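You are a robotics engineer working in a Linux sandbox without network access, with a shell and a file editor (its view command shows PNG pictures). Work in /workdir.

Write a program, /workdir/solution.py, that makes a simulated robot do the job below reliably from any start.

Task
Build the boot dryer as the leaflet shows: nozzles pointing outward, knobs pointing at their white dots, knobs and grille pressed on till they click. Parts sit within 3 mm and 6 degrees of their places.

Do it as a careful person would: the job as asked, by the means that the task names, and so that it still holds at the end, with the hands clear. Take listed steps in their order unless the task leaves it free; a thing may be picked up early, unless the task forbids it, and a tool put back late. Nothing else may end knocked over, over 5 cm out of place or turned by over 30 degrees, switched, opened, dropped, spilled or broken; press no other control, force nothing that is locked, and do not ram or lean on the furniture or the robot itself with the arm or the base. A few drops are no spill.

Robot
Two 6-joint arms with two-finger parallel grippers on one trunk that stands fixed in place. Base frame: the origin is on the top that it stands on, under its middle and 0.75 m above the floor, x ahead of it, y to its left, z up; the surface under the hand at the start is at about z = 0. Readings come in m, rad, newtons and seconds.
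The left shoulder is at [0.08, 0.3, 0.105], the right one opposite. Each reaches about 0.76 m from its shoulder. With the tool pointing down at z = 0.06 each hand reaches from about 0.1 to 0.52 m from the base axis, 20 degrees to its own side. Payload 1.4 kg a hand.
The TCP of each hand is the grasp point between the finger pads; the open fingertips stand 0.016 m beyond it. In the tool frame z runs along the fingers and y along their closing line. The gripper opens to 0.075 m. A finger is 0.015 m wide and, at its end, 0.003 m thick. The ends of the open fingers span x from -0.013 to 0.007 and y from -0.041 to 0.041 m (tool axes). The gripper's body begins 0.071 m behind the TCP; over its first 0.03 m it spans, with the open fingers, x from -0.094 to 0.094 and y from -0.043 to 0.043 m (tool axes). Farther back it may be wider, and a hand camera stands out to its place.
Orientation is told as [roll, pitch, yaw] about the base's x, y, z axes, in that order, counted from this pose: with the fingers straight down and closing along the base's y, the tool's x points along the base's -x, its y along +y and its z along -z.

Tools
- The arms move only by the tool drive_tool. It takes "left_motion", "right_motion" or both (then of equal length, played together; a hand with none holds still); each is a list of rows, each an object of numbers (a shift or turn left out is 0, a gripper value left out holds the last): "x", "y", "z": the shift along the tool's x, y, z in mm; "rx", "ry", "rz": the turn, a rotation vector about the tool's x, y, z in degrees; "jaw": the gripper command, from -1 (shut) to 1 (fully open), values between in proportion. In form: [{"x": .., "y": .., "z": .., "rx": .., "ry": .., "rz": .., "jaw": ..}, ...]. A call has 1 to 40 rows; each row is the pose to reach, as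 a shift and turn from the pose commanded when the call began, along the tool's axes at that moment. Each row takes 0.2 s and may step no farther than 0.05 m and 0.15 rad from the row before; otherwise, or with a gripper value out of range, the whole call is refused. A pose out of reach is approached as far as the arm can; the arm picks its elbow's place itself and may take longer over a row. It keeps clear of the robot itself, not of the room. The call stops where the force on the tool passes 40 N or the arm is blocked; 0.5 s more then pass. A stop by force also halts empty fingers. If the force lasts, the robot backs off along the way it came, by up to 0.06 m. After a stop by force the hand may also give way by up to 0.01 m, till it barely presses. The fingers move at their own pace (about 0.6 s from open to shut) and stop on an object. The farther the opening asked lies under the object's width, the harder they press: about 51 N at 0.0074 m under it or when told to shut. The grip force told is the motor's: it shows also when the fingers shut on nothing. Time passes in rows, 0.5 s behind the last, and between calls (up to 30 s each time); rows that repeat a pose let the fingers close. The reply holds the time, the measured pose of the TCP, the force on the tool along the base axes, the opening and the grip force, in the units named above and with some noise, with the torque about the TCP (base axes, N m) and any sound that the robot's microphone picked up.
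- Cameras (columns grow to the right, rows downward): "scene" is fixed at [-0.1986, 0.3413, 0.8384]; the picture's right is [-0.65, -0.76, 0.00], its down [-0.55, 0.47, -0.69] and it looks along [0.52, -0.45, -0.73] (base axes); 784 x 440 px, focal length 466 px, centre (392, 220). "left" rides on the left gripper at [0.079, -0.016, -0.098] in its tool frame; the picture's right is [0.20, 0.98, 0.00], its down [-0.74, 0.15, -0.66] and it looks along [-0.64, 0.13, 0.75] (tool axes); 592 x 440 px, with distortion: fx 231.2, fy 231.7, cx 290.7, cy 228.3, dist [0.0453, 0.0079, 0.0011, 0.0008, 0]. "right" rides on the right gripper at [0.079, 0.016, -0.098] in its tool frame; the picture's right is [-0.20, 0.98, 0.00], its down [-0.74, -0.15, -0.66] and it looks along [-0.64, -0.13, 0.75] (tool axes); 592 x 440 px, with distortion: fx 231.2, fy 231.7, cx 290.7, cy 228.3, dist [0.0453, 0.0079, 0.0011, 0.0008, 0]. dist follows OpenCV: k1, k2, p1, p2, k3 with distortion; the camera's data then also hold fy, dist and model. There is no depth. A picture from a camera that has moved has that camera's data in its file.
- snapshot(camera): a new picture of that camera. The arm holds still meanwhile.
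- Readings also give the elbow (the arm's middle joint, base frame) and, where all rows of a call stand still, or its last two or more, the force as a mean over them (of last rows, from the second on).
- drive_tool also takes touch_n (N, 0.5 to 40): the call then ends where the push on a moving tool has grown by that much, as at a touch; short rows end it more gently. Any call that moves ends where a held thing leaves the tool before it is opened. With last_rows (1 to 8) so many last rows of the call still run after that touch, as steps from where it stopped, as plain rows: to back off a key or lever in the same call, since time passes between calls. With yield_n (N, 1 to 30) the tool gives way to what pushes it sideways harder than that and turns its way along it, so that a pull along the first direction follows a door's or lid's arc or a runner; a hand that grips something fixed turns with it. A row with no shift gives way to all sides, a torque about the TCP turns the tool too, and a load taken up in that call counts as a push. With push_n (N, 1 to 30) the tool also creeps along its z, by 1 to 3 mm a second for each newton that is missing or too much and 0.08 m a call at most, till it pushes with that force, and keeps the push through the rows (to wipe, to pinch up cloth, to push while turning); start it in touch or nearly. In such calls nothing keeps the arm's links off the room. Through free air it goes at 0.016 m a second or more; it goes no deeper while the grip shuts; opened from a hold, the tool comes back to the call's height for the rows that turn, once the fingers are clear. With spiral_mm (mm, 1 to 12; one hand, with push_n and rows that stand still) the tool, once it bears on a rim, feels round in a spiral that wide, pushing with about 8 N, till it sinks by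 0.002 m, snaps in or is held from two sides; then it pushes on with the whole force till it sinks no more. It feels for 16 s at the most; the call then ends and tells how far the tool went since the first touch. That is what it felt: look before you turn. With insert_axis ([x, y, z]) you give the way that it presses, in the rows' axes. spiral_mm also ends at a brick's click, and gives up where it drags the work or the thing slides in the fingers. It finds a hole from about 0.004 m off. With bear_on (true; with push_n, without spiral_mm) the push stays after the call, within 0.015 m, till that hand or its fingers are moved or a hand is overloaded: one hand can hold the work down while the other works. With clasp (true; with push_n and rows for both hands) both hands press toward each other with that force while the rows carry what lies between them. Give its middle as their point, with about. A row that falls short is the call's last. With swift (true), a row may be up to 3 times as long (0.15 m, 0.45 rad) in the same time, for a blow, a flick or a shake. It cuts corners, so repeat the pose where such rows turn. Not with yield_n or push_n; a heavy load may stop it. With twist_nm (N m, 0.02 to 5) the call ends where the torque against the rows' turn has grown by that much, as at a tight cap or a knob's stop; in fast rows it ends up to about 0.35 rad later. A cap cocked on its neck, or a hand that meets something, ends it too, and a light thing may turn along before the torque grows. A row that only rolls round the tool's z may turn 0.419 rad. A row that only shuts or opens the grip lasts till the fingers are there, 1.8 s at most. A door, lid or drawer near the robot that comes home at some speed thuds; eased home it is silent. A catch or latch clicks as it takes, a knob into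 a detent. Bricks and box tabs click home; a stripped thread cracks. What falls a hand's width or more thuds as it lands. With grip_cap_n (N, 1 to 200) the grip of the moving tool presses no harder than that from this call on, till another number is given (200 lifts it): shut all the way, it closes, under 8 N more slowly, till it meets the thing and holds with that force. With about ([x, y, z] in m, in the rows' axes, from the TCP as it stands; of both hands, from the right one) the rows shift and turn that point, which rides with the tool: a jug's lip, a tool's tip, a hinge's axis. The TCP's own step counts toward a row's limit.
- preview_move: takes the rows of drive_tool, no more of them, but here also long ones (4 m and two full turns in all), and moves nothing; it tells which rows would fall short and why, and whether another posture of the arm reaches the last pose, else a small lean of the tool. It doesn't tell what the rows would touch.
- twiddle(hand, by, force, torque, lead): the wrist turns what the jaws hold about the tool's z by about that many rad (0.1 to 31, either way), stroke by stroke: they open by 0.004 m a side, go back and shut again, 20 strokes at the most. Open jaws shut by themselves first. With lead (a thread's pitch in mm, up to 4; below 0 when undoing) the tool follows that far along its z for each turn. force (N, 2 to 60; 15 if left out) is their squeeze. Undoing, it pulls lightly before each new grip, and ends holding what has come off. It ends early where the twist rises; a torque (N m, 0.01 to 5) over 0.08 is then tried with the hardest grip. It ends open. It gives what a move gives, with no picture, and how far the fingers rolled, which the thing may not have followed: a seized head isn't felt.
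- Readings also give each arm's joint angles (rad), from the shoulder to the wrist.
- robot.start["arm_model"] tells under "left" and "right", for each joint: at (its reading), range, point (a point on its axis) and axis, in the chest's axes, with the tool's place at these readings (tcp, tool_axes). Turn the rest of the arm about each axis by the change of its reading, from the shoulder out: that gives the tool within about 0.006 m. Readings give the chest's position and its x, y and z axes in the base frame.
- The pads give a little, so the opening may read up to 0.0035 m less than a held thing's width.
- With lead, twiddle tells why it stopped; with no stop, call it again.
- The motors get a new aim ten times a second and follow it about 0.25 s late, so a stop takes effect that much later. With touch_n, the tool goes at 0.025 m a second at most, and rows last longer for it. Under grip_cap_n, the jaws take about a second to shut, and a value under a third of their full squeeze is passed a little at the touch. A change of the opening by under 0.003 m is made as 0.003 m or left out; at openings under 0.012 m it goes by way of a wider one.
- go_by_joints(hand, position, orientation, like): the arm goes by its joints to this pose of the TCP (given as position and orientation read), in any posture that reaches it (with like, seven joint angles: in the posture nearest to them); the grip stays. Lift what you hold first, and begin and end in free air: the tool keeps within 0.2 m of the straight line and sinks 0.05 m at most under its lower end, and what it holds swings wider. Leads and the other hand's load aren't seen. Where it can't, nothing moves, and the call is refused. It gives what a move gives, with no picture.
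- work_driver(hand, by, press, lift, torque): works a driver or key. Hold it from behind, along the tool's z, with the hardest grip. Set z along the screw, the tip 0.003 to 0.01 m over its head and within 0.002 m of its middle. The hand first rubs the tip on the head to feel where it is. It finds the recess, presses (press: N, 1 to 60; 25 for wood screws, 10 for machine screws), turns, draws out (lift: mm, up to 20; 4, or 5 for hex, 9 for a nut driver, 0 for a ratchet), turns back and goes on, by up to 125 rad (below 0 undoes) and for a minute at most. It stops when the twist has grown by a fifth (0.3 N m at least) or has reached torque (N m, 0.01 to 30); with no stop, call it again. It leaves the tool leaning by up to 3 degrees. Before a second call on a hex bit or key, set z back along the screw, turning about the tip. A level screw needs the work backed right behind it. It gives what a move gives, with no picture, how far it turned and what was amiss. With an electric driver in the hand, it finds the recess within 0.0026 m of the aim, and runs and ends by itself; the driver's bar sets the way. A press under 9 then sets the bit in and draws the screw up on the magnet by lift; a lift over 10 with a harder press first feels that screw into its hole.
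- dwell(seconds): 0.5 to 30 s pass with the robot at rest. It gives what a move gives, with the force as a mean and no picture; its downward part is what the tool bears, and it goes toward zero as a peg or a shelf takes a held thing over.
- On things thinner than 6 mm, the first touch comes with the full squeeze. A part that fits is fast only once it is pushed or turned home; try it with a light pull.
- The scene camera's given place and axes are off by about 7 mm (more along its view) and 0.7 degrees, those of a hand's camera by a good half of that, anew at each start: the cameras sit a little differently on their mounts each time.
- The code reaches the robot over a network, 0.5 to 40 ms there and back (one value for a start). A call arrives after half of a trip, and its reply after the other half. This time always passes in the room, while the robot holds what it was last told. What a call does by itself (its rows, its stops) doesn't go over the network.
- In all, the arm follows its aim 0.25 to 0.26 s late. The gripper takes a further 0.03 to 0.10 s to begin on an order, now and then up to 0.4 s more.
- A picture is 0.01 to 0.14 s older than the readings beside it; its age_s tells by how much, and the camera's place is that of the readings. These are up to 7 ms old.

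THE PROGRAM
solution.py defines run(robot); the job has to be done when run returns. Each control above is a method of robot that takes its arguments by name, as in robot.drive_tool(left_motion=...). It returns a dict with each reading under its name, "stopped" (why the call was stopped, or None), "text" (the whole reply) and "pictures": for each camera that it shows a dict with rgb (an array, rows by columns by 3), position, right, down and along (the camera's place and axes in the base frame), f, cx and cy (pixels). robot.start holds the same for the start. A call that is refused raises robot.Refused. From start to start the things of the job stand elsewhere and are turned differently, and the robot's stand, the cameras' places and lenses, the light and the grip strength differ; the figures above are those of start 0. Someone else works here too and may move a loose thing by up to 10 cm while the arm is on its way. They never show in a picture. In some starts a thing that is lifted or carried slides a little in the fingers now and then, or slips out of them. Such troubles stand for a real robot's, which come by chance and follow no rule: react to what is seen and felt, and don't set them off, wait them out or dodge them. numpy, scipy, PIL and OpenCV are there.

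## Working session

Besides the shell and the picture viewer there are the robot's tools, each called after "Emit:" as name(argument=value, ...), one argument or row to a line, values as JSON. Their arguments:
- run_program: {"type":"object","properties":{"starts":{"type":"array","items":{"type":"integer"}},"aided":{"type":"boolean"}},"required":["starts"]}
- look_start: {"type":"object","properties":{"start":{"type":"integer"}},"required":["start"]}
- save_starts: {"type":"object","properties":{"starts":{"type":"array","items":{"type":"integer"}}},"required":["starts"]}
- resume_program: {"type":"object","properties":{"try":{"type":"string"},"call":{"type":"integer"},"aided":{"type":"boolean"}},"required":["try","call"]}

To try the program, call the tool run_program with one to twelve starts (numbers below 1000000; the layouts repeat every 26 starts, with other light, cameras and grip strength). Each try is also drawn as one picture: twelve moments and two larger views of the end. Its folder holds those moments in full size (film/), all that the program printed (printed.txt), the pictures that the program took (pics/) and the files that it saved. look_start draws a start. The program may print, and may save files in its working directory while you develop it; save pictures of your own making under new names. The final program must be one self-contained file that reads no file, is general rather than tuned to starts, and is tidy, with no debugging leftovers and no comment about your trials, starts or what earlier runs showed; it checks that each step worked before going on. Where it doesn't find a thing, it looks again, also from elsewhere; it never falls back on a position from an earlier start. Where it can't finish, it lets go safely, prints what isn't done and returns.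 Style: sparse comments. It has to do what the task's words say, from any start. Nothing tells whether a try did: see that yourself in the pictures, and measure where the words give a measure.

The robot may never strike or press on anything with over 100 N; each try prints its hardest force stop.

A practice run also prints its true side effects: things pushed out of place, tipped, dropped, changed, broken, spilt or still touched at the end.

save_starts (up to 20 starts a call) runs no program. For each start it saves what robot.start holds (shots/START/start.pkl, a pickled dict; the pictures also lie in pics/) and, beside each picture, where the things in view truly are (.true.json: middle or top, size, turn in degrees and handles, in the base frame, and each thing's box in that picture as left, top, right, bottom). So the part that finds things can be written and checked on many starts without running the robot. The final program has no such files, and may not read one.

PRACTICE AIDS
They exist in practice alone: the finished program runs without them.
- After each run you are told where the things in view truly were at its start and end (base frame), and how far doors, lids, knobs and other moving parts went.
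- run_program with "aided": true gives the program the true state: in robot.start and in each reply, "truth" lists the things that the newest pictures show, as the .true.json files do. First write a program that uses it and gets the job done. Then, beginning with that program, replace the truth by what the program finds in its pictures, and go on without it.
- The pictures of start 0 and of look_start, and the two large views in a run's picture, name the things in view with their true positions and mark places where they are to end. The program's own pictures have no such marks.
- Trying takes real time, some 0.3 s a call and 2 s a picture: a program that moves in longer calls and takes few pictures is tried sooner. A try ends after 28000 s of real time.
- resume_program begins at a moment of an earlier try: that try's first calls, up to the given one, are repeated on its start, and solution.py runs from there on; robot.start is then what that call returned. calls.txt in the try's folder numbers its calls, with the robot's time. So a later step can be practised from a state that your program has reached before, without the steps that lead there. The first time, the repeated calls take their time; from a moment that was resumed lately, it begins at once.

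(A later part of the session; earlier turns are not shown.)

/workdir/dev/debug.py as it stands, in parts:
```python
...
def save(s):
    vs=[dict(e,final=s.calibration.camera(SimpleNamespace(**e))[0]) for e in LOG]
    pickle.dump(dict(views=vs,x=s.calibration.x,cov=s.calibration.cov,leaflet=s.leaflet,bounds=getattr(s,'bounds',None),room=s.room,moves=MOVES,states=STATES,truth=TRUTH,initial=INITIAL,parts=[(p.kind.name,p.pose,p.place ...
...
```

View /workdir/v/a.png

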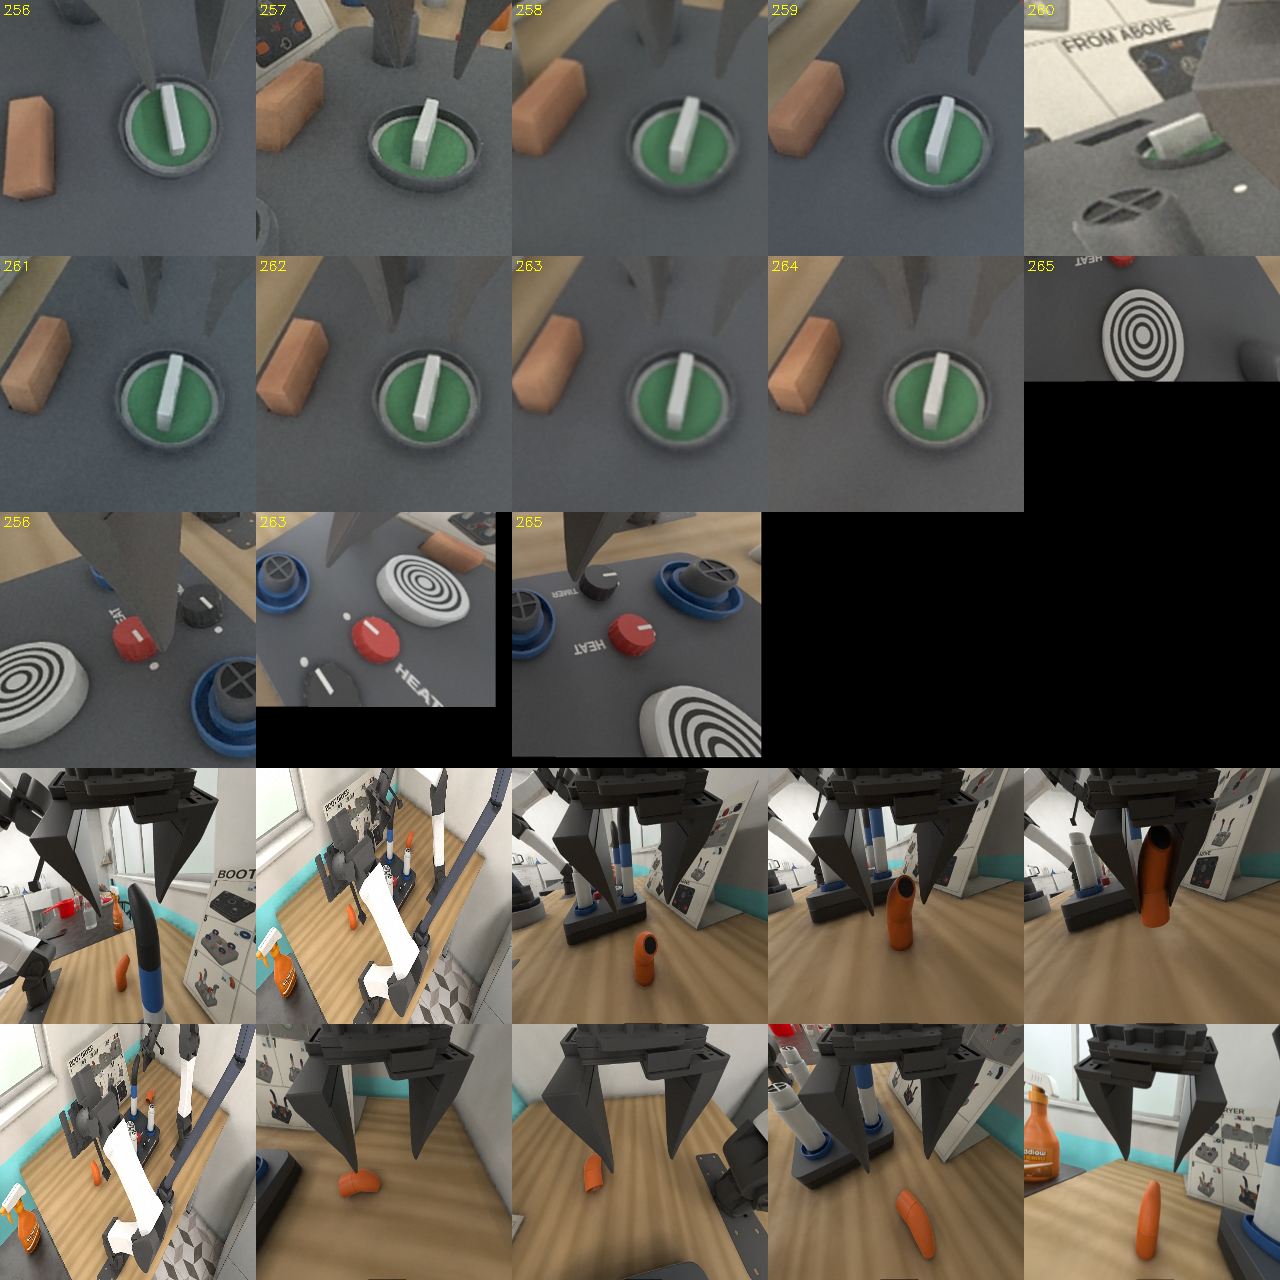

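```bash
cd /workdir; cmp solution.py /tmp/solution_final_b.py && echo same; ls runs/046_start265; ls runs/046_start265/pics | grep png | head -150 | tr '\n' ' '; echo; ls runs/046_start265/film; head -60 runs/046_start265/calls.txt
```

```text
same
calls.txt
film
film.png
pics
printed.txt
solution.py
000_left.png 000_right.png 000_scene.png 008_scene.png 011_right.png 015_right.png 020_right.png 024_right.png 027_right.png 031_right.png 035_right.png 038_right.png 043_left.png 047_left.png 051_left.png 054_left.png 058_left.png 062_left.png 066_left.png 071_left.png 073_scene.png 076_left.png 078_left.png 081_left.png 083_left.png 086_left.png 088_left.png 093_right.png 096_right.png 098_right.png 100_right.png 101_scene.png 104_right.png 108_right.png 117_right.png 124_right.png 140_right.png 141_scene.png 146_left.png 149_left.png 157_left.png 164_left.png 176_left.png 177_scene.png 180_left.png 183_left.png 192_left.png 199_left.png 214_left.png 216_left.png 230_left.png 231_scene.png 235_right.png 238_right.png 247_right.png 252_right.png 265_right.png 266_scene.png 269_right.png 272_right.png 282_right.png 287_right.png 300_right.png 301_scene.png 304_left.png 307_left.png 315_left.png 320_left.png 329_left.png 330_scene.png 332_left.png 335_left.png 343_left.png 350_left.png 362_left.png 363_scene.png 367_right.png 370_right.png 378_right.png 384_right.png 395_right.png 396_scene.png 399_right.png 402_right.png 412_right.png 419_right.png 430_right.png 431_scene.png 435_left.png 438_left.png 446_left.png 451_left.png 464_left.png 465_scene.png 469_left.png 472_left.png 480_left.png 485_left.png 495_left.png 496_scene.png 501_left.png 504_left.png 515_left.png 521_left.png 534_left.png 535_scene.png 540_left.png 543_left.png 552_left.png 557_left.png 573_left.png 574_scene.png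 578_left.png 581_left.png 589_left.png 594_left.png 604_left.png 605_scene.png 609_right.png 612_right.png 623_right.png 628_right.png 644_right.png 645_scene.png 650_right.png 653_right.png 660_right.png 663_right.png 671_right.png 672_scene.png 677_left.png 680_left.png 692_left.png 697_left.png 699_left.png 711_left.png 712_scene.png 717_right.png 721_right.png 735_right.png 742_right.png 743_scene.png 748_left.png 752_left.png 762_left.png 764_left.png 771_left.png 772_scene.png 776_left.png 779_left.png 
00_0s.png
01_53s.png
02_100s.png
03_212s.png
04_315s.png
05_435s.png
06_580s.png
07_678s.png
08_779s.png
09_925s.png
10_1083s.png
11_1264s.png
1 0.8 s go_by_joints
2 1.9 s drive_tool
3 2.7 s go_by_joints
4 4.0 s drive_tool
5 6.8 s drive_tool
6 9.2 s drive_tool
7 9.2 s snapshot
8 12.8 s drive_tool
9 13.9 s dwell
10 13.9 s snapshot
11 18.2 s drive_tool
12 19.3 s dwell
13 19.3 s snapshot
14 22.0 s drive_tool
15 25.5 s drive_tool
16 26.6 s dwell
17 26.6 s snapshot
18 30.0 s drive_tool
19 31.0 s dwell
20 31.1 s snapshot
21 34.7 s drive_tool
22 35.8 s dwell
23 35.8 s snapshot
24 39.8 s drive_tool
25 40.8 s dwell
26 40.9 s snapshot
27 44.0 s drive_tool
28 45.1 s dwell
29 45.1 s snapshot
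30 48.3 s drive_tool
31 49.3 s dwell
32 49.3 s snapshot
33 52.6 s drive_tool
34 55.9 s drive_tool
35 56.9 s dwell
36 56.9 s snapshot
37 61.9 s drive_tool
38 62.9 s dwell
39 62.9 s snapshot
40 66.5 s drive_tool
41 67.5 s dwell
42 67.6 s snapshot
43 70.8 s drive_tool
44 71.8 s dwell
45 71.9 s snapshot
46 74.7 s drive_tool
47 75.7 s dwell
48 75.7 s snapshot
49 80.4 s drive_tool
50 81.4 s dwell
51 81.5 s snapshot
52 85.5 s drive_tool
53 86.5 s dwell
54 86.5 s snapshot
55 88.2 s drive_tool
56 90.7 s drive_tool
57 91.8 s dwell
58 91.8 s snapshot
59 95.1 s drive_tool
60 95.1 s snapshot
```

```bash
cd /workdir; python3 - <<'E'
from PIL import Image, ImageDraw
p='runs/046_start265/pics/'
names=['117_right','124_right','140_right','157_left','176_left','192_left','199_left','214_left','230_left']
W,H=592,440
s=Image.new('RGB',(W*3,H*3))
for i,n in enumerate(names):
    im=Image.open(p+n+'.png').convert('RGB').resize((W,H))
    ImageDraw.Draw(im).text((5,5),n,fill=(255,255,0))
    s.paste(im,((i%3)*W,(i//3)*H))
s.save('/tmp/f265.png')
E
```

```text
(no output)
```

View /tmp/f265.png

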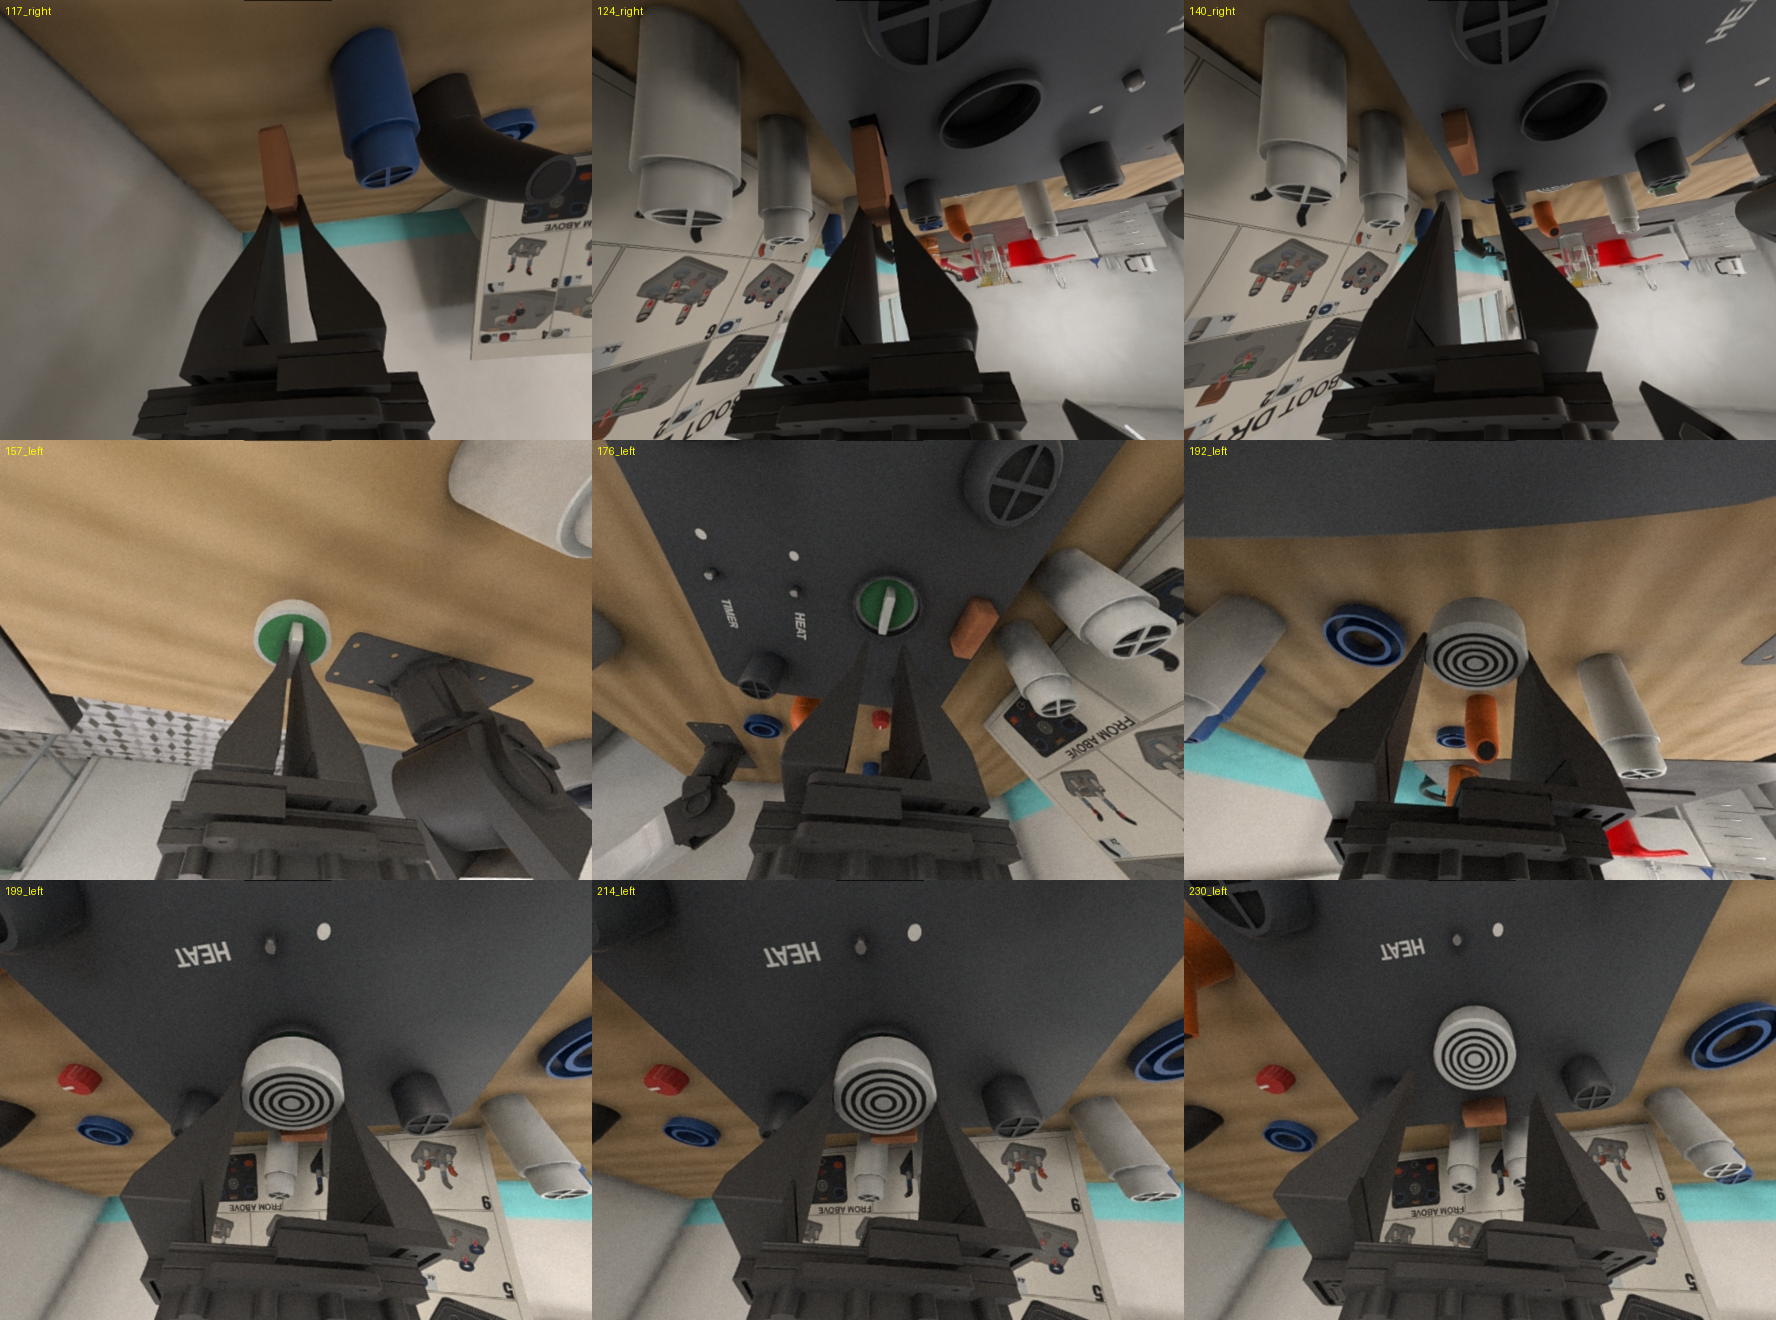

